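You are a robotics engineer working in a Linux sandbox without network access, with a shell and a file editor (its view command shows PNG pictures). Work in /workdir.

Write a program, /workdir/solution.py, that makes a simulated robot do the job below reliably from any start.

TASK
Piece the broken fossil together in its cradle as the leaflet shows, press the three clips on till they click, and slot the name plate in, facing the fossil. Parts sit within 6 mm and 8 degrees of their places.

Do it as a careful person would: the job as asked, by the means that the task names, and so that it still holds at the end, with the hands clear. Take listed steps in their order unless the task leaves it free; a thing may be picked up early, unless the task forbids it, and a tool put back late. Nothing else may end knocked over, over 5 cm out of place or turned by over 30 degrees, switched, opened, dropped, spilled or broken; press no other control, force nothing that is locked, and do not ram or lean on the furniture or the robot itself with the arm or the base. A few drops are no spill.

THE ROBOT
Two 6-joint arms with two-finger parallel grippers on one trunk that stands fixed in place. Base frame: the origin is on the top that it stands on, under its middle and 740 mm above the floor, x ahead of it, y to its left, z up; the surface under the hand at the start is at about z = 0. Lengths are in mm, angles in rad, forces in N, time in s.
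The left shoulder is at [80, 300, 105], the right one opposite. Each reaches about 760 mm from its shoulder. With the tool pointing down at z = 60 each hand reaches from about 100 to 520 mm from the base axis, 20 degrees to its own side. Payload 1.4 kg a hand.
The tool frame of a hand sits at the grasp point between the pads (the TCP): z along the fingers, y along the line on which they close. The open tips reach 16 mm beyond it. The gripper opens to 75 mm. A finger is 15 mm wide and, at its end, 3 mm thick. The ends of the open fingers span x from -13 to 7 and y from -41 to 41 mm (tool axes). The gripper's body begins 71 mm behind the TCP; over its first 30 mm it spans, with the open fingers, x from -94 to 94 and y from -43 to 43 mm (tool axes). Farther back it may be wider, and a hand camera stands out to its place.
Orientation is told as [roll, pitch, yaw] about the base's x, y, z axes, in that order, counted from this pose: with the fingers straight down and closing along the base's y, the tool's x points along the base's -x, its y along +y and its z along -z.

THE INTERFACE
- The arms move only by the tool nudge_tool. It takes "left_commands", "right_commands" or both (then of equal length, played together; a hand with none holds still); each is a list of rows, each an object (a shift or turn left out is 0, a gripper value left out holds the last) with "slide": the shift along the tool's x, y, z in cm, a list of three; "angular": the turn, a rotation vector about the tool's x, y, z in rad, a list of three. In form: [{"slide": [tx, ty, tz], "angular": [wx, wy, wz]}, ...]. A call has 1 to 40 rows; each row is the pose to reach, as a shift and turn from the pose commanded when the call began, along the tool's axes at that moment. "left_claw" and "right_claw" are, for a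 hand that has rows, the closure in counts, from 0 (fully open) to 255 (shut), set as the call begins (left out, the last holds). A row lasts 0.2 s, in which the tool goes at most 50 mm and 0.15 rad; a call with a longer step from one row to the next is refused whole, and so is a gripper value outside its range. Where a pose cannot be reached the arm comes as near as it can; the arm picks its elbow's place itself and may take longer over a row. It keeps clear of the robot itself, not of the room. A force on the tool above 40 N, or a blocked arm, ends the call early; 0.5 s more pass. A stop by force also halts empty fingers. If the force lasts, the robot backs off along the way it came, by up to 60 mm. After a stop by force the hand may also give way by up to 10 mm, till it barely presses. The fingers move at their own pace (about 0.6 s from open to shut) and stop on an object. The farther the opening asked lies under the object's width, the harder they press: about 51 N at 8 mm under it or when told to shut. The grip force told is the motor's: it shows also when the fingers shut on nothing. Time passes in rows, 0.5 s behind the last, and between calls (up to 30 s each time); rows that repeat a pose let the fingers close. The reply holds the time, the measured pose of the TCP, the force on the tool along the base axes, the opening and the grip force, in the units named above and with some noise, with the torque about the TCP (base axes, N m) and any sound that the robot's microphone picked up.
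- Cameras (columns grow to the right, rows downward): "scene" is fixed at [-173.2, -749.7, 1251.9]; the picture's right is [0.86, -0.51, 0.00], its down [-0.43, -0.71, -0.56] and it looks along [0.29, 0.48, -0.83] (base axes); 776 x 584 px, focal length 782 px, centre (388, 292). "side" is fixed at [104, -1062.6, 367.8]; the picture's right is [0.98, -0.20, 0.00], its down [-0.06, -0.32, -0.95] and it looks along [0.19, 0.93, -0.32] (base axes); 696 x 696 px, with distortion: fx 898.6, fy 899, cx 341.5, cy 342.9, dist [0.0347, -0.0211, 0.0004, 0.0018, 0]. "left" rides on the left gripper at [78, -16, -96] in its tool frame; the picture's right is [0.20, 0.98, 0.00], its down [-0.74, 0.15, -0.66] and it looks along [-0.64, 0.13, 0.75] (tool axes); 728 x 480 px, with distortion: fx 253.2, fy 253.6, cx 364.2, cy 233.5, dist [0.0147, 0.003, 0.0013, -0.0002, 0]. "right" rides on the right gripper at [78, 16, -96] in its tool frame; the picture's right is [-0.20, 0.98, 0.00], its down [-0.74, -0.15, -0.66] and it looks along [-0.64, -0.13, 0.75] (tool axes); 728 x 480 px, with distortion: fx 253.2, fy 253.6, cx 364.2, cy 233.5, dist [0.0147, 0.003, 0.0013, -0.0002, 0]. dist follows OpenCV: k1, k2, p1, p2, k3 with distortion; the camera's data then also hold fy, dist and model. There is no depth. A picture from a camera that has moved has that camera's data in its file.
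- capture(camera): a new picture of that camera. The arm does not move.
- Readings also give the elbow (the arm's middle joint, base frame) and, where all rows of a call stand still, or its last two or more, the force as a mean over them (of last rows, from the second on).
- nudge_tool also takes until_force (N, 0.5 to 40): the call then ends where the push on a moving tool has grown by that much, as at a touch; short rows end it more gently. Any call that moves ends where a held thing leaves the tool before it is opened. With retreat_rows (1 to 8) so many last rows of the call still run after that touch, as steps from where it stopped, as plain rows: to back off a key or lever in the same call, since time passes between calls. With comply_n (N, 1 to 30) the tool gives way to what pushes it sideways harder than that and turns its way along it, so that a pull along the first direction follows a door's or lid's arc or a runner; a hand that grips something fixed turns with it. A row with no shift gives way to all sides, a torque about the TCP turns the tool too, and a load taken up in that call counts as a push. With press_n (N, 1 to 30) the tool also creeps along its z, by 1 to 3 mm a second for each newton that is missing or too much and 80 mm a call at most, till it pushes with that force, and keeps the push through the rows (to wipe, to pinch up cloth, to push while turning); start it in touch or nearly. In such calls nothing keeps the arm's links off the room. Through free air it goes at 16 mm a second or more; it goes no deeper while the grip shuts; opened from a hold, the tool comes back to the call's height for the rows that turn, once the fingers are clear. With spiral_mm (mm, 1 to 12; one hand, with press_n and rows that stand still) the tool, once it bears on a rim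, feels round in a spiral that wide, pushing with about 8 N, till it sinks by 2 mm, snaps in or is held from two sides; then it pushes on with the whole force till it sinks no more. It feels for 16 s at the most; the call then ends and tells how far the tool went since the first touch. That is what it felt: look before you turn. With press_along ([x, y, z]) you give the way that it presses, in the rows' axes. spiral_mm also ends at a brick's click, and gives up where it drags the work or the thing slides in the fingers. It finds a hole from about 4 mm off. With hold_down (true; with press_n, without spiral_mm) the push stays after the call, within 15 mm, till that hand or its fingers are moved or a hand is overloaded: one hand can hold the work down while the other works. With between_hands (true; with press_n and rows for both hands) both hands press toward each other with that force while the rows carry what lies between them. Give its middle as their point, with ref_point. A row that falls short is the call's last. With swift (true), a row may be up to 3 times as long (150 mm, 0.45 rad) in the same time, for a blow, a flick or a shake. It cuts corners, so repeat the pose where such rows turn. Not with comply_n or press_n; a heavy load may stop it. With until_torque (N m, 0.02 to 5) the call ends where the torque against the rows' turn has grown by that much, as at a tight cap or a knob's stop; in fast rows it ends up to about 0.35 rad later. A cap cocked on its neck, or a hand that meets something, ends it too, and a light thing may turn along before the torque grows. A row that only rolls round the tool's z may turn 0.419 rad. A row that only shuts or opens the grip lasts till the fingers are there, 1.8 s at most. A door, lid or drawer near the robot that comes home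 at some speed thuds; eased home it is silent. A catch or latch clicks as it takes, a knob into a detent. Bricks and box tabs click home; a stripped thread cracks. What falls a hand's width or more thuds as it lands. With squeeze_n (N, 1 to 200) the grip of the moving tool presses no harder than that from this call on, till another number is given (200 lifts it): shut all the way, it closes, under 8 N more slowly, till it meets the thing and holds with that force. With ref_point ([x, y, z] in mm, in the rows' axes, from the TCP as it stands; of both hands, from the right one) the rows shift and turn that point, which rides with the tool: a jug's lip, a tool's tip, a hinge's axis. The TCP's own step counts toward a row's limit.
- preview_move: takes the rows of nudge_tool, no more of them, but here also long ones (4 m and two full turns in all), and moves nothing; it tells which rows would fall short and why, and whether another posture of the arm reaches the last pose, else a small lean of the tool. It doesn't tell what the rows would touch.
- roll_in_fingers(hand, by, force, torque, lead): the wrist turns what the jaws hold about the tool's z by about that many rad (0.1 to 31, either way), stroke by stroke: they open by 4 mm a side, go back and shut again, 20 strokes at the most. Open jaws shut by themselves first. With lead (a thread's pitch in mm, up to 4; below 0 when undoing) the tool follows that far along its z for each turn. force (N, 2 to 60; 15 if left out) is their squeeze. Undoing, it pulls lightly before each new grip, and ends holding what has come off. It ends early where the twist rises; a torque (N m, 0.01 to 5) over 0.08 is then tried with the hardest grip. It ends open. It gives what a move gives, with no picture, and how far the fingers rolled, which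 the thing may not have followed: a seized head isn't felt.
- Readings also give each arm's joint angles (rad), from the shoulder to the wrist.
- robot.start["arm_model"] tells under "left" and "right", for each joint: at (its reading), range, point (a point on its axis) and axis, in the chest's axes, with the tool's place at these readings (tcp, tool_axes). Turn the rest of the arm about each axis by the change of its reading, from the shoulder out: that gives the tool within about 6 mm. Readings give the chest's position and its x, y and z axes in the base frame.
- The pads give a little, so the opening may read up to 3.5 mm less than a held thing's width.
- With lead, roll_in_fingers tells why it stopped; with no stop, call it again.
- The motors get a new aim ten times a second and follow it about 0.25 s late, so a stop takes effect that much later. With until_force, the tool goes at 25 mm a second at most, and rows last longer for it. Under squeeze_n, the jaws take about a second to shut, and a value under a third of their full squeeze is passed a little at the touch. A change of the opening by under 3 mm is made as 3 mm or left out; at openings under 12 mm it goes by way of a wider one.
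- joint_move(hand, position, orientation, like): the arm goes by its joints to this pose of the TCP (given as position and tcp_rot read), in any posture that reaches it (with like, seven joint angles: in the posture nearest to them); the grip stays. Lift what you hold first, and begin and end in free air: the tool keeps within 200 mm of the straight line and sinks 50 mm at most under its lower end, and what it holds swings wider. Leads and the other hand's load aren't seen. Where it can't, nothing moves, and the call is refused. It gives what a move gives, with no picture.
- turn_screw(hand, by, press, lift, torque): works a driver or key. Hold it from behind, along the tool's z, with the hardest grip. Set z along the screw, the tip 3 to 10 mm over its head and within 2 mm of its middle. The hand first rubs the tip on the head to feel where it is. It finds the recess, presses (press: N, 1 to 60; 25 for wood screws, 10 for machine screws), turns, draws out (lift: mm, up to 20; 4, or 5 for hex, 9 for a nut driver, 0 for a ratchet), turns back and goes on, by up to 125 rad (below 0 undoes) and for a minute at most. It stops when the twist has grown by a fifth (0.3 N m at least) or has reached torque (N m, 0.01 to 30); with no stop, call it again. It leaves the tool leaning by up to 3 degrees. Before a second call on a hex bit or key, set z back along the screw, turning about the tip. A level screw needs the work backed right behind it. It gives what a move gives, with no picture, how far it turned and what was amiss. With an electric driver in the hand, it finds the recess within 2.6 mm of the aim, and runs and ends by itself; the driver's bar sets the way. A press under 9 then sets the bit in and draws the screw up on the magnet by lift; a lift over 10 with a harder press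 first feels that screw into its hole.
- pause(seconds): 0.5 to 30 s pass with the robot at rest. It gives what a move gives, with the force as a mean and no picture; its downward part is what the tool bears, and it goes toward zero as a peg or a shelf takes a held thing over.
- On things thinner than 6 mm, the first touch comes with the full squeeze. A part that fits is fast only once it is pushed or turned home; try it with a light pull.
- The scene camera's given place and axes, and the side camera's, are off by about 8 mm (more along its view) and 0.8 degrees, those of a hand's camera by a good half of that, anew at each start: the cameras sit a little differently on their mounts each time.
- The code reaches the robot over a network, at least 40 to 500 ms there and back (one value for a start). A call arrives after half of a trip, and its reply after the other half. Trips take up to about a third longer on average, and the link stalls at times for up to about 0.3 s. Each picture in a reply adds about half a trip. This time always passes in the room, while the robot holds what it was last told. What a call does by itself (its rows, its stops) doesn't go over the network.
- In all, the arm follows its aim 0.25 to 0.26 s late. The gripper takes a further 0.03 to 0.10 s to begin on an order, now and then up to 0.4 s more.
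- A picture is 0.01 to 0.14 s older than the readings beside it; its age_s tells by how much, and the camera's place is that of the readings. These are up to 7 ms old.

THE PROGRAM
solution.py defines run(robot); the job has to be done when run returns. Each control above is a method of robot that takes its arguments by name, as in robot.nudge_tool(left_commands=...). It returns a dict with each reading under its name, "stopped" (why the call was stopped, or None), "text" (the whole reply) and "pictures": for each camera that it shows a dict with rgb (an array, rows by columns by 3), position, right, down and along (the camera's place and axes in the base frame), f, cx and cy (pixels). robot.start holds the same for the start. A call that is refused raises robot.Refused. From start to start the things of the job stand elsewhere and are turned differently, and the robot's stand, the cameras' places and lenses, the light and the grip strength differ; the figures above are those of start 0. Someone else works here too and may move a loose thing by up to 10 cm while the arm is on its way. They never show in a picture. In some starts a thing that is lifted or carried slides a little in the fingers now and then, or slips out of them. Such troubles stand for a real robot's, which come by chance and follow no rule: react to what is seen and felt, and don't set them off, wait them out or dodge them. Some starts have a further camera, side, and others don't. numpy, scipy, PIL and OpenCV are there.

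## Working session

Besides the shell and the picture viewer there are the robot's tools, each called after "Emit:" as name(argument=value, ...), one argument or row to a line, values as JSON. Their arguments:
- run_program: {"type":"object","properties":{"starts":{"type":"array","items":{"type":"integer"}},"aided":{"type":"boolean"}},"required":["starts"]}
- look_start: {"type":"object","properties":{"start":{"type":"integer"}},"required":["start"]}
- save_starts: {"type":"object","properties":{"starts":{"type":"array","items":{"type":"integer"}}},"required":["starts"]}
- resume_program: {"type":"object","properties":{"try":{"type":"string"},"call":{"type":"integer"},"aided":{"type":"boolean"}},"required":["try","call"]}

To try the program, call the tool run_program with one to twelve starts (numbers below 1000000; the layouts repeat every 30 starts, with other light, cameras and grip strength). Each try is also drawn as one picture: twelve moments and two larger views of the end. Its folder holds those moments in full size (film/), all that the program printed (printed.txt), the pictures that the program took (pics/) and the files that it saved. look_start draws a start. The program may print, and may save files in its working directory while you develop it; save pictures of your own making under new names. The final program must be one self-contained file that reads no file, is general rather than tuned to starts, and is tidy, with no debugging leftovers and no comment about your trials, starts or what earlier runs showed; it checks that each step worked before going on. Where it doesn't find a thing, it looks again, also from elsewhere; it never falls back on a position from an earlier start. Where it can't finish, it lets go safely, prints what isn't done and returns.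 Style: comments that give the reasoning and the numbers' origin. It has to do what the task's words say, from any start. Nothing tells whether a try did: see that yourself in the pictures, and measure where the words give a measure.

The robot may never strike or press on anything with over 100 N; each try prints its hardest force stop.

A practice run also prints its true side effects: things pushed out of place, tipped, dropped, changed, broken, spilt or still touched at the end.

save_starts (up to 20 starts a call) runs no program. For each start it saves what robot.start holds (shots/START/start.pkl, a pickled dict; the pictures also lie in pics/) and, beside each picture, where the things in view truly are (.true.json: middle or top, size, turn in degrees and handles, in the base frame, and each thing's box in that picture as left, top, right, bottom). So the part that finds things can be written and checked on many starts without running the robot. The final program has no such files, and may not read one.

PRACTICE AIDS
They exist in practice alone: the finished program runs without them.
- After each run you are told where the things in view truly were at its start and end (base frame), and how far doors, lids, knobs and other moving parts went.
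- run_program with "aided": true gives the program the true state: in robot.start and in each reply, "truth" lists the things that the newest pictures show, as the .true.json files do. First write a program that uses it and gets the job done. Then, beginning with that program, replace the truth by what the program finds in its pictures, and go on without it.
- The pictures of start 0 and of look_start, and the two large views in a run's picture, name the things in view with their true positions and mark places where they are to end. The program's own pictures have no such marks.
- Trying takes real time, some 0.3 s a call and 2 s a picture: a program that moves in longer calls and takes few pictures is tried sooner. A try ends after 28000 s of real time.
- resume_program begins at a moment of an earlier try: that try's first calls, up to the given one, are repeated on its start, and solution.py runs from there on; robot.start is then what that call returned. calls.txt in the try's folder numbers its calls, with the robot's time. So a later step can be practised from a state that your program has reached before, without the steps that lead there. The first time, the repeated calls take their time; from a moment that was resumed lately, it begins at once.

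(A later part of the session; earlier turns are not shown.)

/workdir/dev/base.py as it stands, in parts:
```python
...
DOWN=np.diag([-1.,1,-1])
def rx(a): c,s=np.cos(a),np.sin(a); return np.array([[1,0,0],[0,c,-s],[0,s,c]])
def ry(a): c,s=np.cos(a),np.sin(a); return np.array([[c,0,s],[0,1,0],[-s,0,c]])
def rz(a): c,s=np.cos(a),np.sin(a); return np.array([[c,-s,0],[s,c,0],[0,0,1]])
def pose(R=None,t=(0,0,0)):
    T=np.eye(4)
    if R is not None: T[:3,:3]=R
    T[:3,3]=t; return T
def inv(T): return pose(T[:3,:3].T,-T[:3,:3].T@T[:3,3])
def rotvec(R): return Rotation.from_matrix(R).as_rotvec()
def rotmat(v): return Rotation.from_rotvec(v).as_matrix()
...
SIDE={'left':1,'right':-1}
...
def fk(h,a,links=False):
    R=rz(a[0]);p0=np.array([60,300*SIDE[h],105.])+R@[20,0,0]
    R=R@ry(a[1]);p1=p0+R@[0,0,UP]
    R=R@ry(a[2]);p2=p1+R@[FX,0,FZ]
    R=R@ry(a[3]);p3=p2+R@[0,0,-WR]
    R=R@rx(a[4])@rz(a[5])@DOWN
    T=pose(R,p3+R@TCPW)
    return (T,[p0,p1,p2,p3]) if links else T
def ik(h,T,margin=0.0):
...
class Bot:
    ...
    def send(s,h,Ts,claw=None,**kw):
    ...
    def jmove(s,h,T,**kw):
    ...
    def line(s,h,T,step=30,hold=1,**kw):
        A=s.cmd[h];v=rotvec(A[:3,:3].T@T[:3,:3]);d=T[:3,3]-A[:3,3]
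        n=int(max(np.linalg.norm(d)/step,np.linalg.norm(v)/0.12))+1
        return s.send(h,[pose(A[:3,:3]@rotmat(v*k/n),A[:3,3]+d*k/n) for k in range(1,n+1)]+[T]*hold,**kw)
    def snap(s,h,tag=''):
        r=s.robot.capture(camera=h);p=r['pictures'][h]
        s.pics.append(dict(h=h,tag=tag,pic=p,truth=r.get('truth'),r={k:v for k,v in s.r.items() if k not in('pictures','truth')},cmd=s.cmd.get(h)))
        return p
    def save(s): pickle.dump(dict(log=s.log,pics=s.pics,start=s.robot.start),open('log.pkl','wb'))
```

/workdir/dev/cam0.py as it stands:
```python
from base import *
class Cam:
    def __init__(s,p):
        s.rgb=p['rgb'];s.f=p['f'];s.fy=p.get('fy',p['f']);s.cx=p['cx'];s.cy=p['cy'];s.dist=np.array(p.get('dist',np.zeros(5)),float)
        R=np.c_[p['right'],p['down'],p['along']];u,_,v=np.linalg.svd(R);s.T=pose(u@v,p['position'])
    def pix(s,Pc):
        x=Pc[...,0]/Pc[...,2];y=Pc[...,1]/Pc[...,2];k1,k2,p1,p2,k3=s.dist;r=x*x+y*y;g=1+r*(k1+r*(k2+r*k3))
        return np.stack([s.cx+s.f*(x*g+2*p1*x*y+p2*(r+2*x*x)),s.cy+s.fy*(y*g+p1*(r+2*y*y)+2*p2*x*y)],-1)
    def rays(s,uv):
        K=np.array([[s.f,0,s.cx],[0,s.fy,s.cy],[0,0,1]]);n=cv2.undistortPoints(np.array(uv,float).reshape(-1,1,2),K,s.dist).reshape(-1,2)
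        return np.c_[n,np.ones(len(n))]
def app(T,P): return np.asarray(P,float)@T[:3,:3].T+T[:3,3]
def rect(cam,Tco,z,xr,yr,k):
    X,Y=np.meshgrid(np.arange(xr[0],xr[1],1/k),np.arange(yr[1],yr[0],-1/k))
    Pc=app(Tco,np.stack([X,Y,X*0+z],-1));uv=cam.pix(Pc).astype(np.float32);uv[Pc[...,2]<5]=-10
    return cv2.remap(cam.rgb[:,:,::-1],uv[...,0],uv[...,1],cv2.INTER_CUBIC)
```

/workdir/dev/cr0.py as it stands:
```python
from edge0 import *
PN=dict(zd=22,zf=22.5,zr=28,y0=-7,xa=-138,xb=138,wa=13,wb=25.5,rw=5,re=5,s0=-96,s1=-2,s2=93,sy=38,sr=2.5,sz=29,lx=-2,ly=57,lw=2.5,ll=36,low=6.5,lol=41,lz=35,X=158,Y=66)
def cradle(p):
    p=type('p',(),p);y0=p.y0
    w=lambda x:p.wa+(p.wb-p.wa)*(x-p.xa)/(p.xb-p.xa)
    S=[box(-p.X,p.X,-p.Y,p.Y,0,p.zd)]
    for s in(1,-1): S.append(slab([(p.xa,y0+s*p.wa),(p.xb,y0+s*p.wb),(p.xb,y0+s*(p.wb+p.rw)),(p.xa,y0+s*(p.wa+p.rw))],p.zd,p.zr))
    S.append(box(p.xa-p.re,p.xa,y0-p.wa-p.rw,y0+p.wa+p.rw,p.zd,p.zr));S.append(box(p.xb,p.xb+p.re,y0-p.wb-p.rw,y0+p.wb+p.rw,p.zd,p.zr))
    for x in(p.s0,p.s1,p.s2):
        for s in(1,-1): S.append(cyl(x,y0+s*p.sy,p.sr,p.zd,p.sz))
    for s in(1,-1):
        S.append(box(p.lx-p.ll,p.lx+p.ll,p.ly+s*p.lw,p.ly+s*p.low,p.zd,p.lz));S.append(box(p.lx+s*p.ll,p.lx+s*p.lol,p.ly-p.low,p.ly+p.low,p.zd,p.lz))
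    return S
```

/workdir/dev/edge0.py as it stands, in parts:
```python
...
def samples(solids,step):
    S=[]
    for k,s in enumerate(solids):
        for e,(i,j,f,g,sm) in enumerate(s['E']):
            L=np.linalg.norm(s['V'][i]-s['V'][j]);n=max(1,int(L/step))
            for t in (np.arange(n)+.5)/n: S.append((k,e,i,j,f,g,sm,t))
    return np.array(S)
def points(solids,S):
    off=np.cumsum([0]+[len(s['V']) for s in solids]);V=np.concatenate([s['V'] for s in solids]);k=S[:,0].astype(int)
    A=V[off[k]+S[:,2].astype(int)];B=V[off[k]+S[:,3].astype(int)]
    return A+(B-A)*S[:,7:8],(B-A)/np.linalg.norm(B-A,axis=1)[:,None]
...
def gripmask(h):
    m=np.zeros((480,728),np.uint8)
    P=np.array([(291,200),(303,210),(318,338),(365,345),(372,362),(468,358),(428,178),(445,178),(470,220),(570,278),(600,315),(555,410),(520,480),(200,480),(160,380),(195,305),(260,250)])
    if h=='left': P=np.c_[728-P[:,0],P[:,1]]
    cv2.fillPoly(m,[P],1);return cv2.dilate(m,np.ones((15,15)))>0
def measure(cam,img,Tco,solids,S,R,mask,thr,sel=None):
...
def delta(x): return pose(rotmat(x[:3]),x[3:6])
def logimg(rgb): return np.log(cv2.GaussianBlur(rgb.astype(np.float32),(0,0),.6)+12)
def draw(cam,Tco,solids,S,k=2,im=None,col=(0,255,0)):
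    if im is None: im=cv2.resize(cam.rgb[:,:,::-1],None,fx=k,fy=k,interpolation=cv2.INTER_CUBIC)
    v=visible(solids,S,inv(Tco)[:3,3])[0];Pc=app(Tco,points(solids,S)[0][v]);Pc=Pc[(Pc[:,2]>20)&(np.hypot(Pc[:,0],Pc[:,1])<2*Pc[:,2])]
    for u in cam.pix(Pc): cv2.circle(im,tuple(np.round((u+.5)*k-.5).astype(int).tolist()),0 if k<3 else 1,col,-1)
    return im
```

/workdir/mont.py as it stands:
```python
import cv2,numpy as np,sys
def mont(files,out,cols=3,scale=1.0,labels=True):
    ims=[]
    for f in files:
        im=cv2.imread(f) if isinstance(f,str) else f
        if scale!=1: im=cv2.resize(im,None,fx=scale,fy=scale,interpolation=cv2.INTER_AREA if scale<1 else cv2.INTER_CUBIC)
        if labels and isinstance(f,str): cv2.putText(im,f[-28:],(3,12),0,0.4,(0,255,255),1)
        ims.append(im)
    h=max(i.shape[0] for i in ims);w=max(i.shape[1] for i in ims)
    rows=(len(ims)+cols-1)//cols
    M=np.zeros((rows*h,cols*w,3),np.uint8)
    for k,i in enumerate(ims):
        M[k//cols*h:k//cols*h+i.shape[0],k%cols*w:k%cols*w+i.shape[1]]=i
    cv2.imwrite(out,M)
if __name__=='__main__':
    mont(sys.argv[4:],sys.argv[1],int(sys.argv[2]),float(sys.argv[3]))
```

View /workdir/v/a.png

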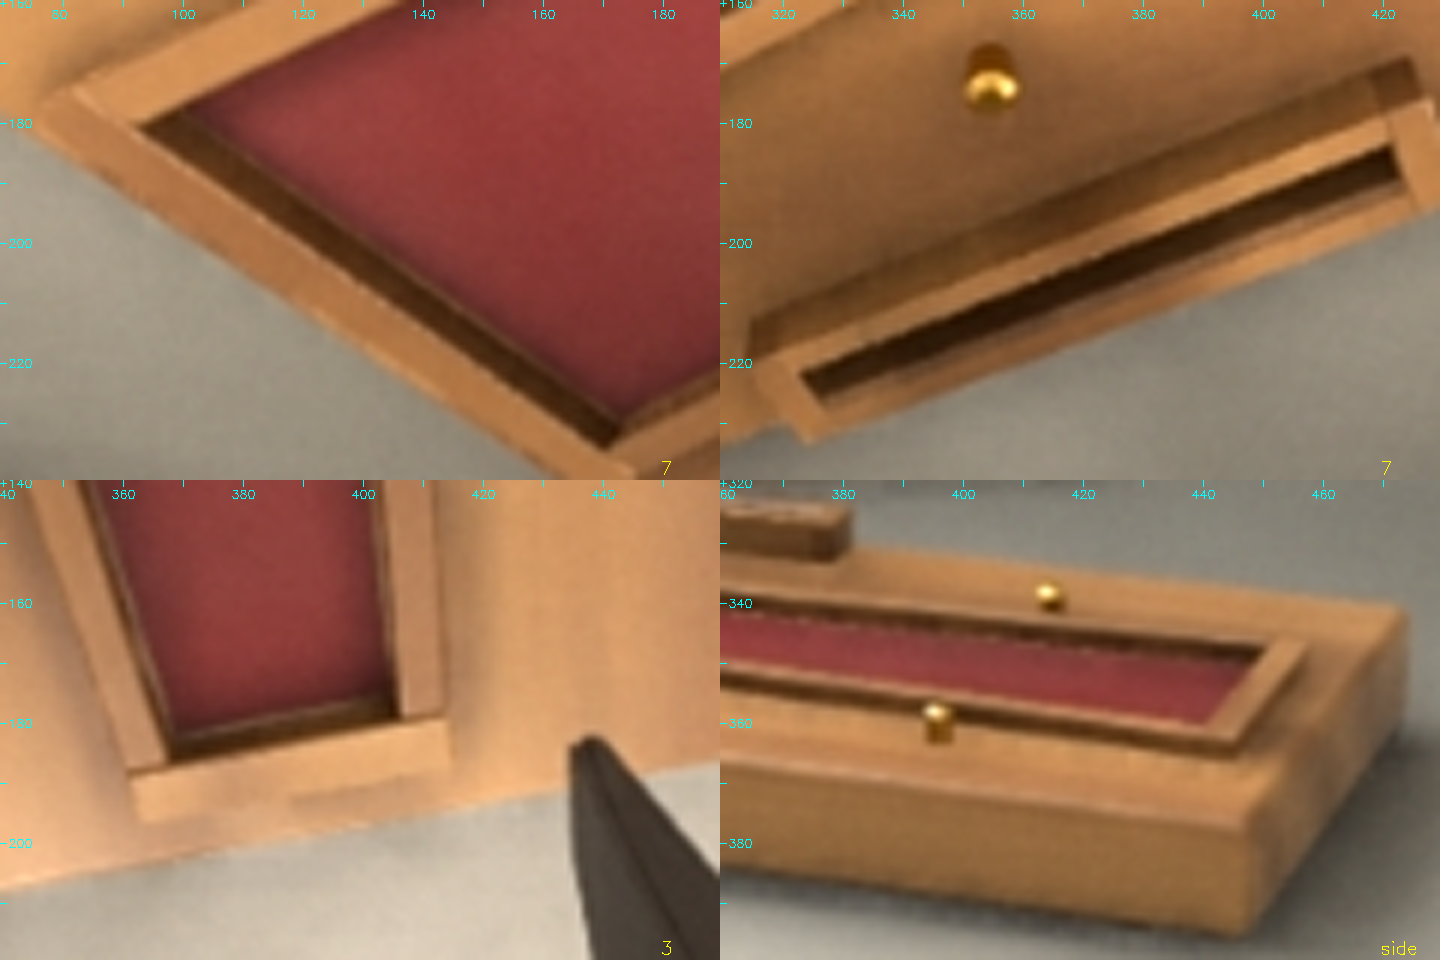

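```bash
cd /workdir && cat > t4.py <<'E'
import sys;sys.path.insert(0,'dev')
from cr0 import *
from mont import mont
d=pickle.load(open('runs/005_start0/log.pkl','rb'))
C=pose(rz(np.radians(-32)),[295,-56,0]);cams=[Cam(d['pics'][i]['pic']) for i in range(12)]
p,Ts=pickle.load(open('cr.pkl','rb'))
p.update(zd=24,zr=28,xa=-138,xb=138,re=6,rw=5,wa=13.5,wb=25.5,s0=-94,s1=0,s2=94,sy=38,sr=3,sz=30,y0=-7,lx=0,ly=54,lw=2.7,low=6.5,ll=36,lol=41)
sol=cradle(p);S=samples(sol,3);mask=gripmask('right')
allnames=[k for k in p if k not in('X','Y','zf','lz')]
imgs=[logimg(c.rgb) for c in cams]
for it,R in enumerate((6,6,5,4,4,3,3,3,2.5,2.5,2,2,2,2,2)):
    names=allnames if it>4 else []
    sol=cradle(p);M=[measure(c,im,T,sol,S,R,mask,.09) for c,im,T in zip(cams,imgs,Ts)]
    P0=points(sol,S)[0];dP=[(points(cradle({**p,n:p[n]+.01}),S)[0]-P0)*100 for n in names]
    def f(x):
        P=P0+sum(a*b for a,b in zip(x,dP));x2=x[len(names):].reshape(-1,6)
        return np.concatenate([((c.pix(app(T@delta(e),P[m[0]]))-m[1])*m[2]).sum(1) for c,T,e,m in zip(cams,Ts,x2,M)]+[x[:len(names)]*1])
    r=least_squares(f,np.zeros(len(names)+72),loss='cauchy',f_scale=R/4,x_scale=np.r_[np.ones(len(names)),np.tile([.01]*3+[1]*3,12)],max_nfev=5);x=r.x
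    for n,v in zip(names,x): p[n]+=v
    Ts=[T@delta(e) for T,e in zip(Ts,x[len(names):].reshape(-1,6))]
    print(R,np.median(abs(r.fun)).round(2),len(r.fun),end='; ')
print({k:round(float(v),2) for k,v in p.items()})
pickle.dump((p,Ts),open('cr2.pkl','wb'))
for c,T in zip(cams,Ts):
    E=C@inv(T);print(np.degrees(rotvec(E[:3,:3]@c.T[:3,:3].T)),E[:3,3]-c.T[:3,3])
sol=cradle(p);S=samples(sol,1.5)
mont([draw(cams[i],Ts[i],sol,S)[:520,:1456] for i in (4,7)],'v/a.png',1,1)
E
time python3 t4.py
```

```text
6 0.74 8626; 6 0.77 8838; 5 0.72 8742; 4 0.67 8606; 4 0.67 8598; 3 0.31 8433; 3 0.29 8702; 3 0.29 8754; 2.5 0.28 8708; 2.5 0.27 8705; 2 0.26 8628; 2 0.25 8639; 2 0.25 8641; 2 0.24 8691; 2 0.24 8654; {'zd': 26.38, 'zf': 22.5, 'zr': 26.48, 'y0': -7.24, 'xa': -139.67, 'xb': 141.34, 'wa': 13.08, 'wb': 25.74, 'rw': 4.89, 're': 5.12, 's0': -94.66, 's1': 0.45, 's2': 95.92, 'sy': 39.55, 'sr': 2.37, 'sz': 28.42, 'lx': 0.51, 'ly': 55.24, 'lw': 2.23, 'll': 36.5, 'low': 6.27, 'lol': 41.38, 'lz': 35.0, 'X': 158.0, 'Y': 66.0}
[ 3.647  0.481 -1.505] [ 3.632  4.392 17.675]
[ 4.138 -1.357 -1.04 ] [-8.457  1.809 -1.767]
[ 4.067  0.449 -0.999] [-8.087  1.807 -2.412]
[ 2.521  1.713 -0.806] [-8.859  5.983 -3.386]
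[ 4.498  0.149 -0.595] [-9.277  0.932 -3.667]
[ 5.418 -1.353 -0.618] [-7.526 -3.326 -3.95 ]
[ 4.637 -0.747 -0.977] [-12.52    2.482  -4.292]
[ 5.009 -1.744 -0.746] [-9.821 -0.223 -3.355]
[ 4.63  -2.352 -0.708] [-6.274 -2.182 -1.866]
[ 0.3    1.613 -0.916] [-2.086 15.07   5.985]
[-0.614  1.258 -0.734] [ 3.369 13.896  5.302]
[-1.182  0.905 -0.758] [ 7.528 11.146  4.384]
real	0m18.416s
user	0m30.835s
sys	0m0.343s
```

View /workdir/v/a.png

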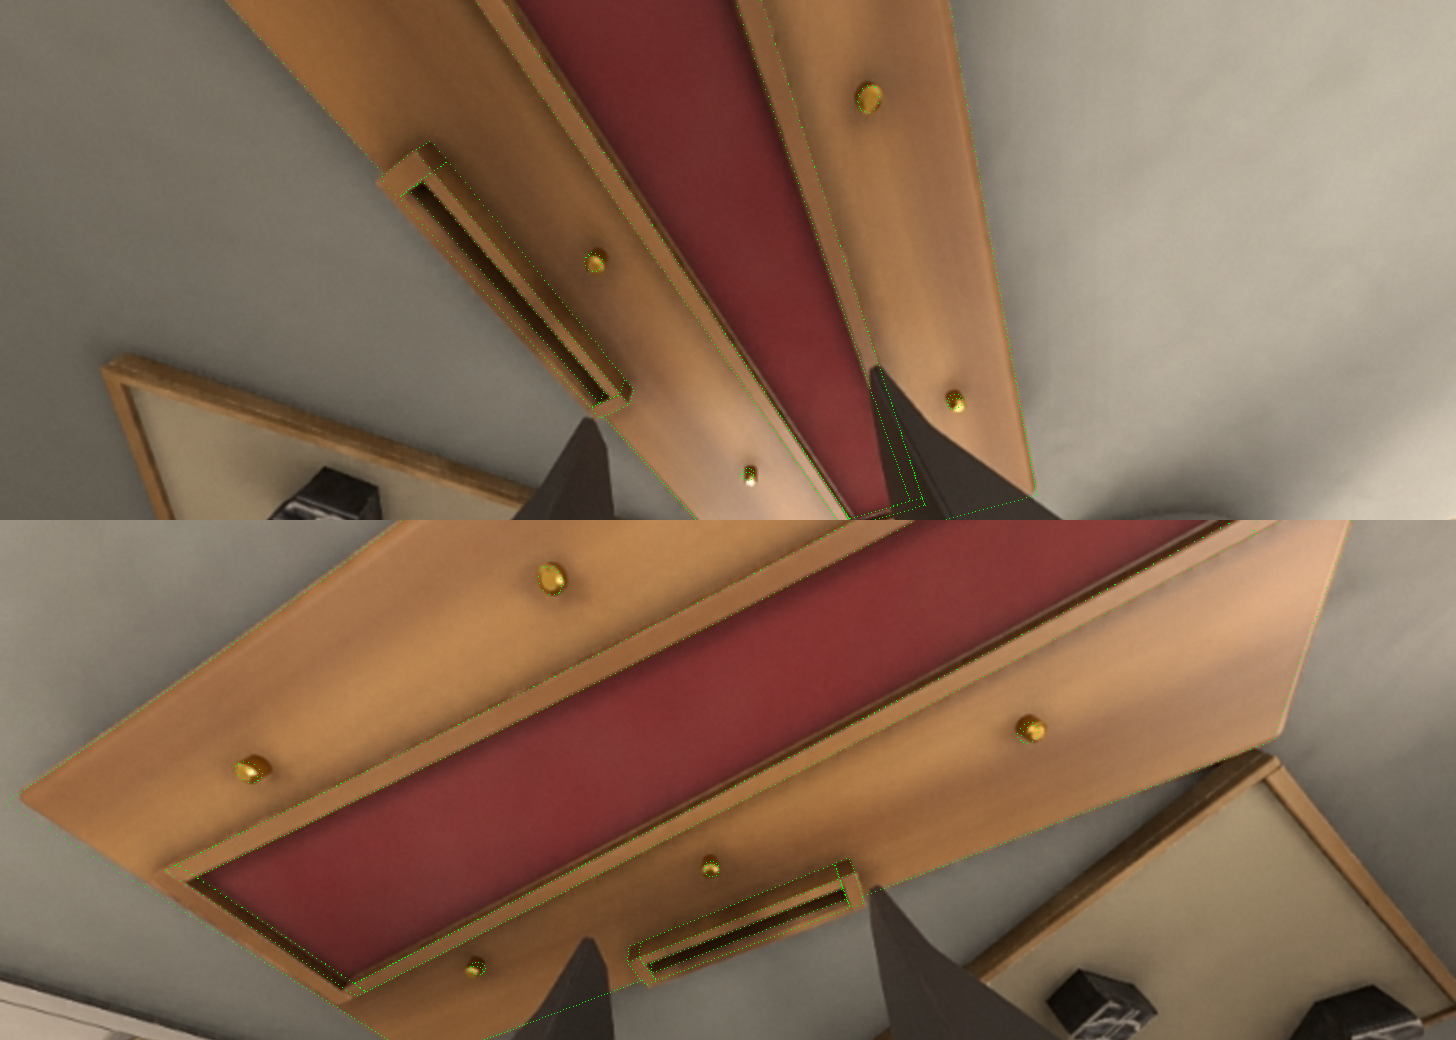

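```bash
cd /workdir && cat > dev/edge1.py <<'E'
from cam0 import *
from scipy.optimize import least_squares
WOOD=(165,110,65);FELT=(125,45,48);BRASS=(200,150,45);TABLE=(140,138,128);BOARD=(190,168,125);STEEL=(48,44,42);BLACK=(28,26,26)
def solid(bottom,top,colour,shade=.55,round_=False,faces=None):
    b=np.array(bottom,float);t=np.array(top,float);n=len(b);V=np.r_[b,t];c=V.mean(0)
    F=[list(range(n)),list(range(n,2*n))]+[[i,(i+1)%n,n+(i+1)%n,n+i] for i in range(n)]
    N=[]
    for f in F:
        p=V[f]-V[f].mean(0);v=np.cross(p,np.roll(p,-1,0)).sum(0);v/=np.linalg.norm(v)
        N.append(v if v@(V[f].mean(0)-c)>0 else -v)
    N=np.array(N);D=np.array([N[k]@V[f].mean(0) for k,f in enumerate(F)])
    col=np.outer(shade+(1-shade)*np.clip(N[:,2],0,1),colour)
    for k,v in (faces or {}).items(): col[k]=v
    E=[]
    for i in range(n):
        j=(i+1)%n;E+=[(i,j,0,2+i,0),(n+i,n+j,1,2+i,0),(i,n+i,2+i,2+(i-1)%n,round_)]
    return V,N,D,col,np.array(E,int)
def slab(poly,z0,z1,colour,**kw):
    p=np.array(poly,float);return solid(np.c_[p,np.full(len(p),z0)],np.c_[p,np.full(len(p),z1)],colour,**kw)
def box(x0,x1,y0,y1,z0,z1,colour,**kw): return slab([(x0,y0),(x1,y0),(x1,y1),(x0,y1)],z0,z1,colour,**kw)
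def cyl(x,y,r,z0,z1,colour,n=12,**kw):
    a=np.arange(n)*2*np.pi/n;return slab(np.c_[x+r*np.cos(a),y+r*np.sin(a)],z0,z1,colour,round_=True,**kw)
class Shape:
    def __init__(s,solids,step,counts=None):
        s.V=np.concatenate([k[0] for k in solids]);s.N=np.concatenate([k[1] for k in solids]);s.D=np.concatenate([k[2] for k in solids]);s.col=np.concatenate([k[3] for k in solids])
        s.first=np.cumsum([0]+[len(k[1]) for k in solids])[:-1];v0=np.cumsum([0]+[len(k[0]) for k in solids])
        s.owner=np.concatenate([[i]*len(k[1]) for i,k in enumerate(solids)])
        E=np.concatenate([k[4]+[v,v,f,f,0] for k,v,f in zip(solids,v0,s.first)])
        A=s.V[E[:,0]];d=s.V[E[:,1]]-A;L=np.linalg.norm(d,axis=1)
        s.counts=np.maximum(1,(L/step).astype(int)) if counts is None else counts
        e=np.repeat(np.arange(len(E)),s.counts);t=np.concatenate([(np.arange(n)+.5)/n for n in s.counts])
        s.P=A[e]+d[e]*t[:,None];s.tan=(d/L[:,None])[e];s.fa=E[e,2];s.fb=E[e,3];s.round=E[e,4]>0;s.edge=e
    def cast(s,eye,d):
        den=(d@s.N.T).astype(np.float32);den[abs(den)<1e-7]=1e-7;t=(s.D-s.N@eye).astype(np.float32)/den
        en=np.where(den<0,t,np.float32(0));lo=np.maximum.reduceat(en,s.first,1);hi=np.minimum.reduceat(np.where(den>0,t,np.float32(1e6)),s.first,1)
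        lo=np.where((lo<hi)&(lo>0),lo,np.inf);k=lo.argmin(1)
        return lo.min(1),np.where(s.owner==k[:,None],en,-1).argmax(1)
def gripmask(h):
    m=np.zeros((480,728),np.uint8)
    P=np.array([(291,200),(303,210),(318,338),(365,345),(372,362),(468,358),(428,178),(445,178),(470,220),(570,278),(600,315),(555,410),(520,480),(200,480),(160,380),(195,305),(260,250)])
    if h=='left': P=np.c_[728-P[:,0],P[:,1]]
    cv2.fillPoly(m,[P],1);return cv2.dilate(m,np.ones((15,15)))>0
def outline(cam,sh,T,others=(),mask=None,ground=TABLE):
    eye=inv(T)[:3,3];front=sh.N@eye>sh.D;a=front[sh.fa];b=front[sh.fb];Pc=app(T,sh.P)
    i=np.where(np.where(sh.round,a!=b,a|b)&(Pc[:,2]>20)&(np.hypot(Pc[:,0],Pc[:,1])<2*Pc[:,2]))[0]
    uv=cam.pix(Pc[i]);H,W=cam.rgb.shape[:2];k=(uv[:,0]>3)&(uv[:,0]<W-4)&(uv[:,1]>3)&(uv[:,1]<H-4)
    if mask is not None: k[k]=~mask[uv[k,1].astype(int),uv[k,0].astype(int)]
    i=i[k];uv=uv[k];Pc=Pc[i]
    if not len(i): return i,uv,uv,Pc
    tc=sh.tan[i]@T[:3,:3].T;m=np.cross(Pc,tc);m/=np.linalg.norm(m,axis=1)[:,None]
    t=cam.pix(Pc+.1*tc)-uv;t/=np.linalg.norm(t,axis=1)[:,None]+1e-9;n=np.c_[-t[:,1],t[:,0]]
    n*=np.sign(((cam.pix(Pc+.1*m)-uv)*n).sum(1))[:,None]
    e=m*Pc[:,2:]*(.6/cam.f);d=np.r_[Pc+e,Pc-e]
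    dep,face=sh.cast(eye,d@T[:3,:3]);col=np.where(np.isfinite(dep)[:,None],sh.col[face],ground)
    own=np.isfinite(dep)&((face==np.tile(sh.fa[i],2))|(face==np.tile(sh.fb[i],2))|(np.tile(sh.round[i],2)&(sh.owner[face]==np.tile(sh.owner[sh.fa[i]],2))))
    for o,To in others:
        d2,f2=o.cast(inv(To)[:3,3],d@To[:3,:3]);k=d2<dep;dep[k]=d2[k];col[k]=o.col[f2[k]];own[k]=False
    N=len(i);con=(col[:N]-col[N:])/(col[:N]+col[N:])
    k=(own[:N]|own[N:])&((own|(dep>.985)).reshape(2,N).all(0))&(np.linalg.norm(con,axis=1)>.12)
    return i[k],uv[k],n[k],con[k]
def search(img,uv,nrm,con,R):
    s=np.arange(-R-1.5,R+1.51,.5);tan=np.c_[-nrm[:,1],nrm[:,0]];prof=0
    for w in(-1.2,0,1.2):
        q=(uv[:,None]+s[None,:,None]*nrm[:,None]+w*tan[:,None]).astype(np.float32)
        prof=prof+cv2.remap(img,q[...,0],q[...,1],cv2.INTER_LINEAR,borderMode=cv2.BORDER_REPLICATE)/3
    g=(prof[:,3:]-prof[:,:-3])/(prof.mean(1)[:,None]+10);s=(s[3:]+s[:-3])/2
    # colour counts more than brightness, which shadows also change
    w=con+2*(con-con.mean(1)[:,None]);w=w+2*(w-w.mean(1)[:,None]);g=np.einsum('nsc,nc->ns',g,w)/np.sqrt((w*con).sum(1))[:,None]
    pk=(g[:,1:-1]>=g[:,:-2])&(g[:,1:-1]>g[:,2:])&(g[:,1:-1]>0)
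    sc=np.where(pk,g[:,1:-1]*np.exp(-.5*(s[1:-1]/(R*.8))**2),0);k=sc.argmax(1)+1;i=np.arange(len(k))
    a,b,c=g[i,k-1],g[i,k],g[i,k+1]
    return s[k]+.25*(a-c)/np.minimum(a-2*b+c,-1e-9),np.where(sc.max(1)>0,b,0)
def measure(cam,sh,T,R,others=(),mask=None,ground=TABLE,thr=.08):
    if not hasattr(cam,'img'): cam.img=cv2.GaussianBlur(cam.rgb.astype(np.float32),(0,0),.6)
    i,uv,n,con=outline(cam,sh,T,others,mask,ground)
    if not len(i): return i,uv,n
    o,g=search(cam.img,uv,n,con,R);k=g>thr
    return i[k],(uv+o[:,None]*n)[k],n[k]
def delta(x): return pose(rotmat(x[:3]),x[3:6])
def draw(cam,sh,T,k=2,im=None,col=(0,255,0),**kw):
    if im is None: im=cv2.resize(cam.rgb[:,:,::-1],None,fx=k,fy=k,interpolation=cv2.INTER_CUBIC)
    for u in outline(cam,sh,T,**kw)[1]: cv2.circle(im,tuple(np.round((u+.5)*k-.5).astype(int).tolist()),0 if k<3 else 1,col,-1)
    return im
def bundle(build,p,names,cams,Ts,Rs,step,masks,prior=1.,tprior=None,free_from=0,verbose=True,**kw):
    counts=Shape(build(p),step).counts;T0=list(Ts)
    for it,R in enumerate(Rs):
        nm=names if it>=free_from else []
        sh=Shape(build(p),step,counts);M=[measure(c,sh,T,R,mask=m,**kw) for c,T,m in zip(cams,Ts,masks)]
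        dP=np.array([(Shape(build({**p,n:p[n]+.01}),step,counts).P-sh.P)*100 for n in nm]).reshape(len(nm),len(sh.P),3)
        K=len(nm);H=np.zeros((K+6*len(cams),)*2);g=np.zeros(len(H));H[:K,:K]+=np.eye(K)*prior;res=[]
        for j,(c,T,(i,uv,n)) in enumerate(zip(cams,Ts,M)):
            Pc=app(T,sh.P[i]);u=c.pix(Pc);r=((u-uv)*n).sum(1);res.append(r)
            G=np.stack([((c.pix(Pc+.01*T[:3,a])-u)*n).sum(1)*100 for a in range(3)],1)
            J=np.c_[np.einsum('knc,nc->nk',dP[:,i],G),np.cross(sh.P[i],G),G];w=1/(1+(r/(R/4))**2)
            ix=np.r_[np.arange(K),K+6*j+np.arange(6)];H[np.ix_(ix,ix)]+=J.T@(J*w[:,None]);g[ix]+=J.T@(w*r)
            ix=ix[K:];H[ix,ix]+=[30]*3+[.01]*3
            if tprior is not None:
                E=inv(T0[j])@T;H[ix,ix]+=tprior;g[ix]+=tprior*np.r_[rotvec(E[:3,:3]),E[:3,3]]
        x=-np.linalg.solve(H,g)
        for n,v in zip(nm,x): p[n]+=v
        Ts=[T@delta(e) for T,e in zip(Ts,x[K:].reshape(-1,6))]
    if verbose: print(np.median(abs(np.concatenate(res))).round(2),sum(map(len,res)),{k:round(float(v),2) for k,v in p.items()})
    return p,Ts
E
cat > dev/cr0.py <<'E'
from edge1 import *
def cradle(p):
    p=type('p',(),p);y0=p.y0
    S=[box(-p.X,p.X,-p.Y,p.Y,0,p.zd,WOOD,shade=.8)]
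    S.append(slab([(p.xa+p.fe,y0-p.wa+p.fi),(p.xb-p.fe,y0-p.wb+p.fi),(p.xb-p.fe,y0+p.wb-p.fi),(p.xa+p.fe,y0+p.wa-p.fi)],p.zd,p.zd+.3,FELT))
    for s in(1,-1): S.append(slab([(p.xa,y0+s*p.wa),(p.xb,y0+s*p.wb),(p.xb,y0+s*(p.wb+p.rw)),(p.xa,y0+s*(p.wa+p.rw))],p.zd,p.zr,WOOD))
    S.append(box(p.xa-p.re,p.xa,y0-p.wa-p.rw,y0+p.wa+p.rw,p.zd,p.zr,WOOD));S.append(box(p.xb,p.xb+p.re,y0-p.wb-p.rw,y0+p.wb+p.rw,p.zd,p.zr,WOOD))
    for x in(p.s0,p.s1,p.s2):
        for s in(1,-1): S.append(cyl(x,y0+s*p.sy,p.sr,p.zd,p.sz,(165,115,30),shade=.7))
    for s in(1,-1):
        S.append(box(p.lx-p.ll,p.lx+p.ll,p.ly+s*p.lw,p.ly+s*p.low,p.zd,p.lz,WOOD));S.append(box(p.lx+s*p.ll,p.lx+s*p.lol,p.ly-p.low,p.ly+p.low,p.zd,p.lz,WOOD))
    S.append(box(p.lx-p.ll,p.lx+p.ll,p.ly-p.lw,p.ly+p.lw,p.zd,p.zd+.2,(40,25,10)))
    return S
E
cat > t4.py <<'E'
import sys;sys.path.insert(0,'dev')
from cr0 import *
from mont import mont
d=pickle.load(open('runs/005_start0/log.pkl','rb'))
C=pose(rz(np.radians(-32)),[295,-56,0]);cams=[Cam(d['pics'][i]['pic']) for i in range(12)]
p,Ts=pickle.load(open('cr2.pkl','rb'))
p.update(zd=24,zr=28,xa=-138,xb=138,re=5,rw=5,wa=13.5,wb=25.5,s0=-94,s1=0,s2=94,sy=38,sr=3,sz=30,y0=-7,lx=0,ly=54,lw=2.7,low=6.5,ll=36,lol=41,fi=.2,fe=.2)
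names=[k for k in p if k not in('X','Y','zf','lz')]
p,Ts=bundle(cradle,p,names,cams,Ts,[8]*3+[6]*5+[5]*5+[4]*5+[3]*10+[2]*10,3,[gripmask('right')]*12,free_from=4)
pickle.dump((p,Ts),open('cr3.pkl','wb'))
for c,T in zip(cams,Ts):
    E=C@inv(T);print(np.degrees(rotvec(E[:3,:3]@c.T[:3,:3].T)),E[:3,3]-c.T[:3,3])
sh=Shape(cradle(p),1.5)
mont([draw(cams[i],sh,Ts[i])[:520,:1456] for i in (4,7)],'v/a.png',1,1)
E
time python3 t4.py
```

```text
0.22 7562 {'zd': 25.69, 'zf': 22.5, 'zr': 32.6, 'y0': -8.06, 'xa': -142.42, 'xb': 141.11, 'wa': 12.08, 'wb': 24.89, 'rw': 4.79, 're': 7.54, 's0': -95.28, 's1': -1.14, 's2': 93.47, 'sy': 38.58, 'sr': 2.6, 'sz': 32.2, 'lx': -1.18, 'ly': 55.98, 'lw': 3.45, 'll': 36.07, 'low': 7.2, 'lol': 41.02, 'lz': 35.0, 'X': 158.0, 'Y': 66.0, 'fi': 0.31, 'fe': -0.03}
[ 3.245 -1.64  -0.877] [-5.993  2.907 10.129]
[ 3.299 -0.979 -1.009] [-7.976  5.305 -1.505]
[ 3.47  -0.18  -0.966] [-11.726   4.767  -2.519]
[ 2.625  0.643 -0.85 ] [-13.111   6.224  -3.722]
[ 3.201  0.3   -0.697] [-10.466   5.413  -2.798]
[ 3.664 -0.693 -0.649] [-8.132  3.027 -1.974]
[ 3.048  0.036 -1.02 ] [-9.906  7.253 -3.388]
[ 3.197 -0.919 -0.811] [-8.391  5.561 -1.672]
[ 3.246 -1.789 -0.734] [-6.5    2.949 -0.746]
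[ 3.134 -0.717 -0.838] [-8.073  5.48   7.392]
[ 2.992 -1.533 -0.605] [-6.799  3.635  9.042]
[ 3.172 -2.241 -0.696] [-4.962 -0.043 10.874]
real	0m12.527s
user	0m18.975s
sys	0m0.264s
```

View /workdir/v/a.png

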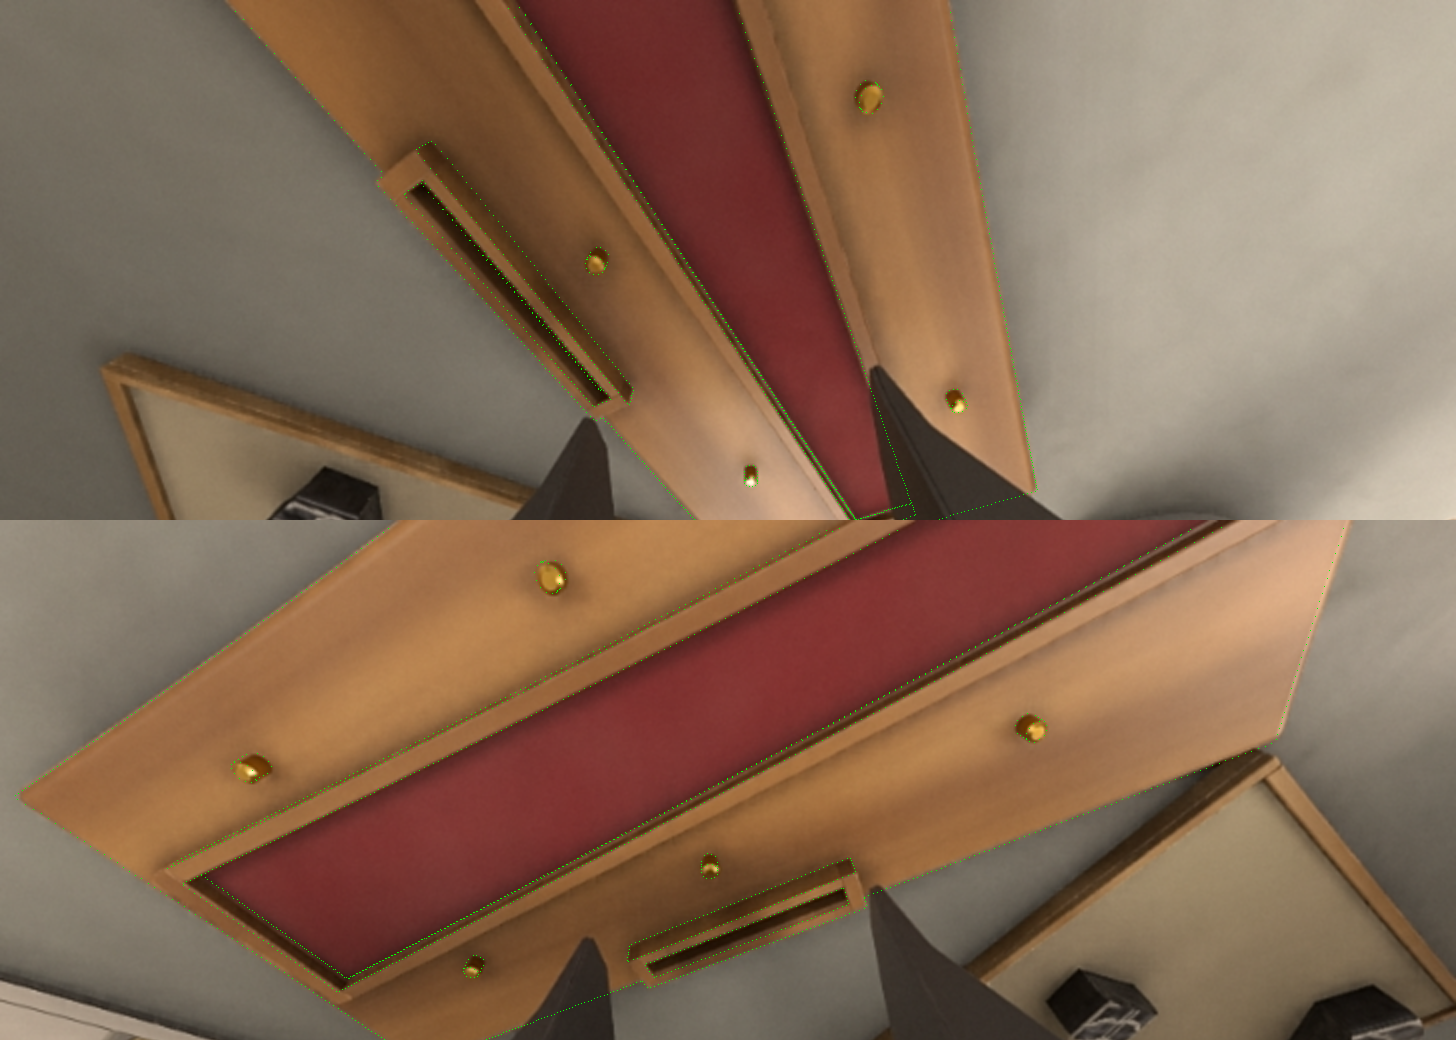

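```bash
cd /workdir && cat > dev/ex2.py <<'E'
HP=np.array([(x,y,16) for x in(-13,7) for y in(-41,41)]+[(x,y,z) for x in(-94,94) for y in(-43,43) for z in(-71,-110)]+[(-100,0,-200)],float)
def run(robot):
    b=Bot(robot);rng=np.random.default_rng(1)
    th=robot.start['truth']
    cr=[t for t in th if t['name']=='fossil cradle'][0]
    C=pose(rz(np.radians(cr['yaw'])),[cr['centre'][0],cr['centre'][1],0])
    def ok(T):
        P=HP@T[:3,:3].T+T[:3,3]
        return P[:,2].min()>45 and (P[:,0]-0.45*P[:,2]).max()<440 and np.hypot(P[:,0]-60,P[:,1]).min()>130
    for h in('right','left'):
        cand=[]
        while len(cand)<34:
            P=(C@[rng.uniform(-140,140),rng.uniform(-20,20),25,1])[:3];az=np.arctan2(P[1]-300*SIDE[h],P[0]-60)
            R=rz(az)@ry(rng.uniform(-.8,.1))@rx(rng.uniform(-.6,.6))@rz(rng.uniform(-1.9,1.9))@DOWN
            u=np.array([rng.uniform(-.8,-.2),rng.uniform(-.3,.3),1]);u/=np.linalg.norm(u)
            T=pose(R,P-R@(np.array([78,0,-96])+u*rng.uniform(120,220)))
            if ik(h,T,.03) is not None and ok(T): cand.append(T)
        cand.sort(key=lambda T:ik(h,T)[5])
        for T in cand:
            # by way of a raised pose when the joint path dips
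            a=ik(h,b.cmd[h]);c=ik(h,T)
            if not all((HP@fk(h,a+(c-a)*k)[:3,:3].T+fk(h,a+(c-a)*k)[:3,3])[:,2].min()>(42 if k>0 else 0) for k in np.linspace(0,1,12)): continue
            b.jmove(h,T);b.snap(h,'cradle')
        T=b.cmd[h].copy();T[2,3]+=25
        if ik(h,T) is not None: b.line(h,T)
        b.jmove(h,pose(rz(SIDE[h]*.8)@DOWN,[250,SIDE[h]*500,120]))
        for c in(0,85,170,255):
            b.send(h,[b.cmd[h]]*3,claw=c);b.snap(h,'finger')
        b.send(h,[b.cmd[h]]*3,claw=0)
    b.save()
E
cat dev/base.py dev/ex2.py > solution.py
```

```text
(no output)
```

Emit:
run_program(
  starts=[0,6,17],
  aided=true,
)

```text
start 0: the program ran to its end; ended at 155 s after 154 calls; force stops 0; side effects: none; picture: runs/006_start0/film.png
truly, at the start (base frame, mm): fossil cradle middle [295.0, -56.0, 18.0], turned -32.0 degrees; fossil piece middle [391.0, 243.0, 20.0], turned -50.0 degrees; fossil piece middle [255.0, -306.0, 20.0], turned -112.0 degrees; fossil piece middle [325.0, 244.0, 20.0], turned -165.0 degrees; fossil piece middle [288.0, 159.0, 20.0], turned 20.0 degrees; fossil piece middle [419.0, -310.0, 20.0], turned -74.0 degrees; fossil piece middle [230.0, 277.0, 20.0], turned -23.0 degrees; fossil piece middle [376.0, 146.0, 20.0], turned 170.0 degrees; fossil piece middle [328.0, -389.0, 20.0], turned -45.0 degrees; fossil piece middle [337.0, 303.0, 20.0], turned -88.0 degrees; name plate middle [429.0, -417.0, 32.0], turned -92.0 degrees; bridge clip middle [220.0, -426.0, 21.0], turned -96.0 degrees; bridge clip middle [403.0, -448.0, 21.0], turned 177.0 degrees; bridge clip middle [310.0, -565.0, 6.0], turned 107.0 degrees; clip board middle [336.0, -364.0, 9.0], turned -92.0 degrees; shard board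 middle [323.0, 214.0, 6.0], turned -89.0 degrees
truly, at the end (base frame, mm): fossil cradle middle [295.0, -56.0, 18.0], turned -32.0 degrees; fossil piece middle [391.0, 243.0, 20.0], turned -50.0 degrees; fossil piece middle [255.0, -306.0, 20.0], turned -112.0 degrees; fossil piece middle [325.0, 244.0, 20.0], turned -165.0 degrees; fossil piece middle [288.0, 159.0, 20.0], turned 20.0 degrees; fossil piece middle [419.0, -310.0, 20.0], turned -74.0 degrees; fossil piece middle [230.0, 277.0, 20.0], turned -23.0 degrees; fossil piece middle [376.0, 146.0, 20.0], turned 170.0 degrees; fossil piece middle [328.0, -389.0, 20.0], turned -45.0 degrees; fossil piece middle [337.0, 303.0, 20.0], turned -88.0 degrees; name plate middle [429.0, -417.0, 32.0], turned -92.0 degrees; bridge clip middle [220.0, -426.0, 21.0], turned -96.0 degrees; bridge clip middle [403.0, -448.0, 21.0], turned 177.0 degrees; bridge clip middle [310.0, -565.0, 6.0], turned 107.0 degrees; clip board middle [336.0, -364.0, 9.0], turned -92.0 degrees; shard board middle [323.0, 214.0, 6.0], turned -89.0 degrees

start 6: the program ran to its end; ended at 168 s after 148 calls; force stops 0; side effects: none; picture: runs/006_start6/film.png
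truly, at the start (base frame, mm): fossil cradle middle [315.0, -97.0, 18.0], turned 177.0 degrees; fossil piece middle [221.0, 205.0, 20.0], turned -48.0 degrees; fossil piece middle [197.0, -457.0, 11.0], turned -99.0 degrees; fossil piece middle [364.0, 296.0, 20.0], turned -134.0 degrees; fossil piece middle [236.0, 265.0, 20.0], turned 8.0 degrees; fossil piece middle [433.0, -274.0, 20.0], turned -7.0 degrees; fossil piece middle [258.0, 350.0, 20.0], turned -158.0 degrees; fossil piece middle [397.0, 197.0, 21.0], turned 54.0 degrees; fossil piece middle [308.0, -286.0, 20.0], turned -145.0 degrees; fossil piece middle [307.0, 226.0, 20.0], turned -24.0 degrees; name plate middle [430.0, -376.0, 32.0], turned -89.0 degrees; bridge clip middle [341.0, -404.0, 15.0], turned -73.0 degrees; bridge clip middle [269.0, -447.0, 21.0], turned 12.0 degrees; bridge clip middle [202.0, -243.0, 21.0], turned -149.0 degrees; shard board middle [310.0, 279.0, 6.0], turned -96.0 degrees; clip board middle [334.0, -327.0, 9.0], turned -89.0 degrees
truly, at the end (base frame, mm): fossil cradle middle [315.0, -97.0, 18.0], turned 177.0 degrees; fossil piece middle [221.0, 205.0, 20.0], turned -48.0 degrees; fossil piece middle [197.0, -457.0, 11.0], turned -99.0 degrees; fossil piece middle [364.0, 296.0, 20.0], turned -134.0 degrees; fossil piece middle [236.0, 265.0, 20.0], turned 8.0 degrees; fossil piece middle [433.0, -274.0, 20.0], turned -7.0 degrees; fossil piece middle [258.0, 350.0, 20.0], turned -158.0 degrees; fossil piece middle [397.0, 197.0, 21.0], turned 54.0 degrees; fossil piece middle [308.0, -286.0, 20.0], turned -145.0 degrees; fossil piece middle [307.0, 226.0, 20.0], turned -24.0 degrees; name plate middle [430.0, -376.0, 32.0], turned -89.0 degrees;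 bridge clip middle [341.0, -404.0, 15.0], turned -73.0 degrees; bridge clip middle [269.0, -447.0, 21.0], turned 12.0 degrees; bridge clip middle [202.0, -243.0, 21.0], turned -149.0 degrees; clip board middle [334.0, -327.0, 9.0], turned -89.0 degrees; shard board middle [310.0, 279.0, 6.0], turned -96.0 degrees

start 17: the program ran to its end; ended at 185 s after 156 calls; force stops 0; side effects: none; picture: runs/006_start17/film.png
truly, at the start (base frame, mm): fossil cradle middle [258.0, -39.0, 18.0], turned -43.0 degrees; fossil piece middle [321.0, 222.0, 20.0], turned -83.0 degrees; fossil piece middle [265.0, -246.0, 20.0], turned 10.0 degrees; fossil piece middle [394.0, 318.0, 20.0], turned -69.0 degrees; fossil piece middle [236.0, 243.0, 20.0], turned -133.0 degrees; fossil piece middle [408.0, -278.0, 20.0], turned -76.0 degrees; fossil piece middle [226.0, 354.0, 20.0], turned 180.0 degrees; fossil piece middle [402.0, 198.0, 20.0], turned -116.0 degrees; fossil piece middle [326.0, -272.0, 20.0], turned -70.0 degrees; fossil piece middle [314.0, 303.0, 20.0], turned 71.0 degrees; name plate middle [414.0, -386.0, 32.0], turned -94.0 degrees; bridge clip middle [189.0, -338.0, 21.0], turned 119.0 degrees; bridge clip middle [283.0, -372.0, 25.0], turned 176.0 degrees; bridge clip middle [342.0, -438.0, 21.0], turned -110.0 degrees; shard board middle [324.0, 275.0, 6.0], turned -95.0 degrees; clip board middle [323.0, -329.0, 9.0], turned -94.0 degrees
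truly, at the end (base frame, mm): fossil cradle middle [258.0, -39.0, 18.0], turned -43.0 degrees; fossil piece middle [321.0, 222.0, 20.0], turned -83.0 degrees; fossil piece middle [265.0, -246.0, 20.0], turned 10.0 degrees; fossil piece middle [394.0, 318.0, 20.0], turned -69.0 degrees; fossil piece middle [236.0, 243.0, 20.0], turned -133.0 degrees; fossil piece middle [408.0, -278.0, 20.0], turned -76.0 degrees; fossil piece middle [226.0, 354.0, 20.0], turned 180.0 degrees; fossil piece middle [402.0, 198.0, 20.0], turned -116.0 degrees; fossil piece middle [326.0, -272.0, 20.0], turned -70.0 degrees; fossil piece middle [314.0, 303.0, 20.0], turned 71.0 degrees; name plate middle [414.0, -386.0, 32.0], turned -94.0 degrees; bridge clip middle [189.0, -338.0, 21.0], turned 119.0 degrees; bridge clip middle [283.0, -372.0, 25.0], turned 176.0 degrees; bridge clip middle [342.0, -438.0, 21.0], turned -110.0 degrees; clip board middle [323.0, -329.0, 9.0], turned -94.0 degrees; shard board middle [324.0, 275.0, 6.0], turned -95.0 degrees
```

```bash
cd /workdir; ls runs
```

```text
002_start1
004_start0
005_start0
006_start0
006_start17
006_start6
```

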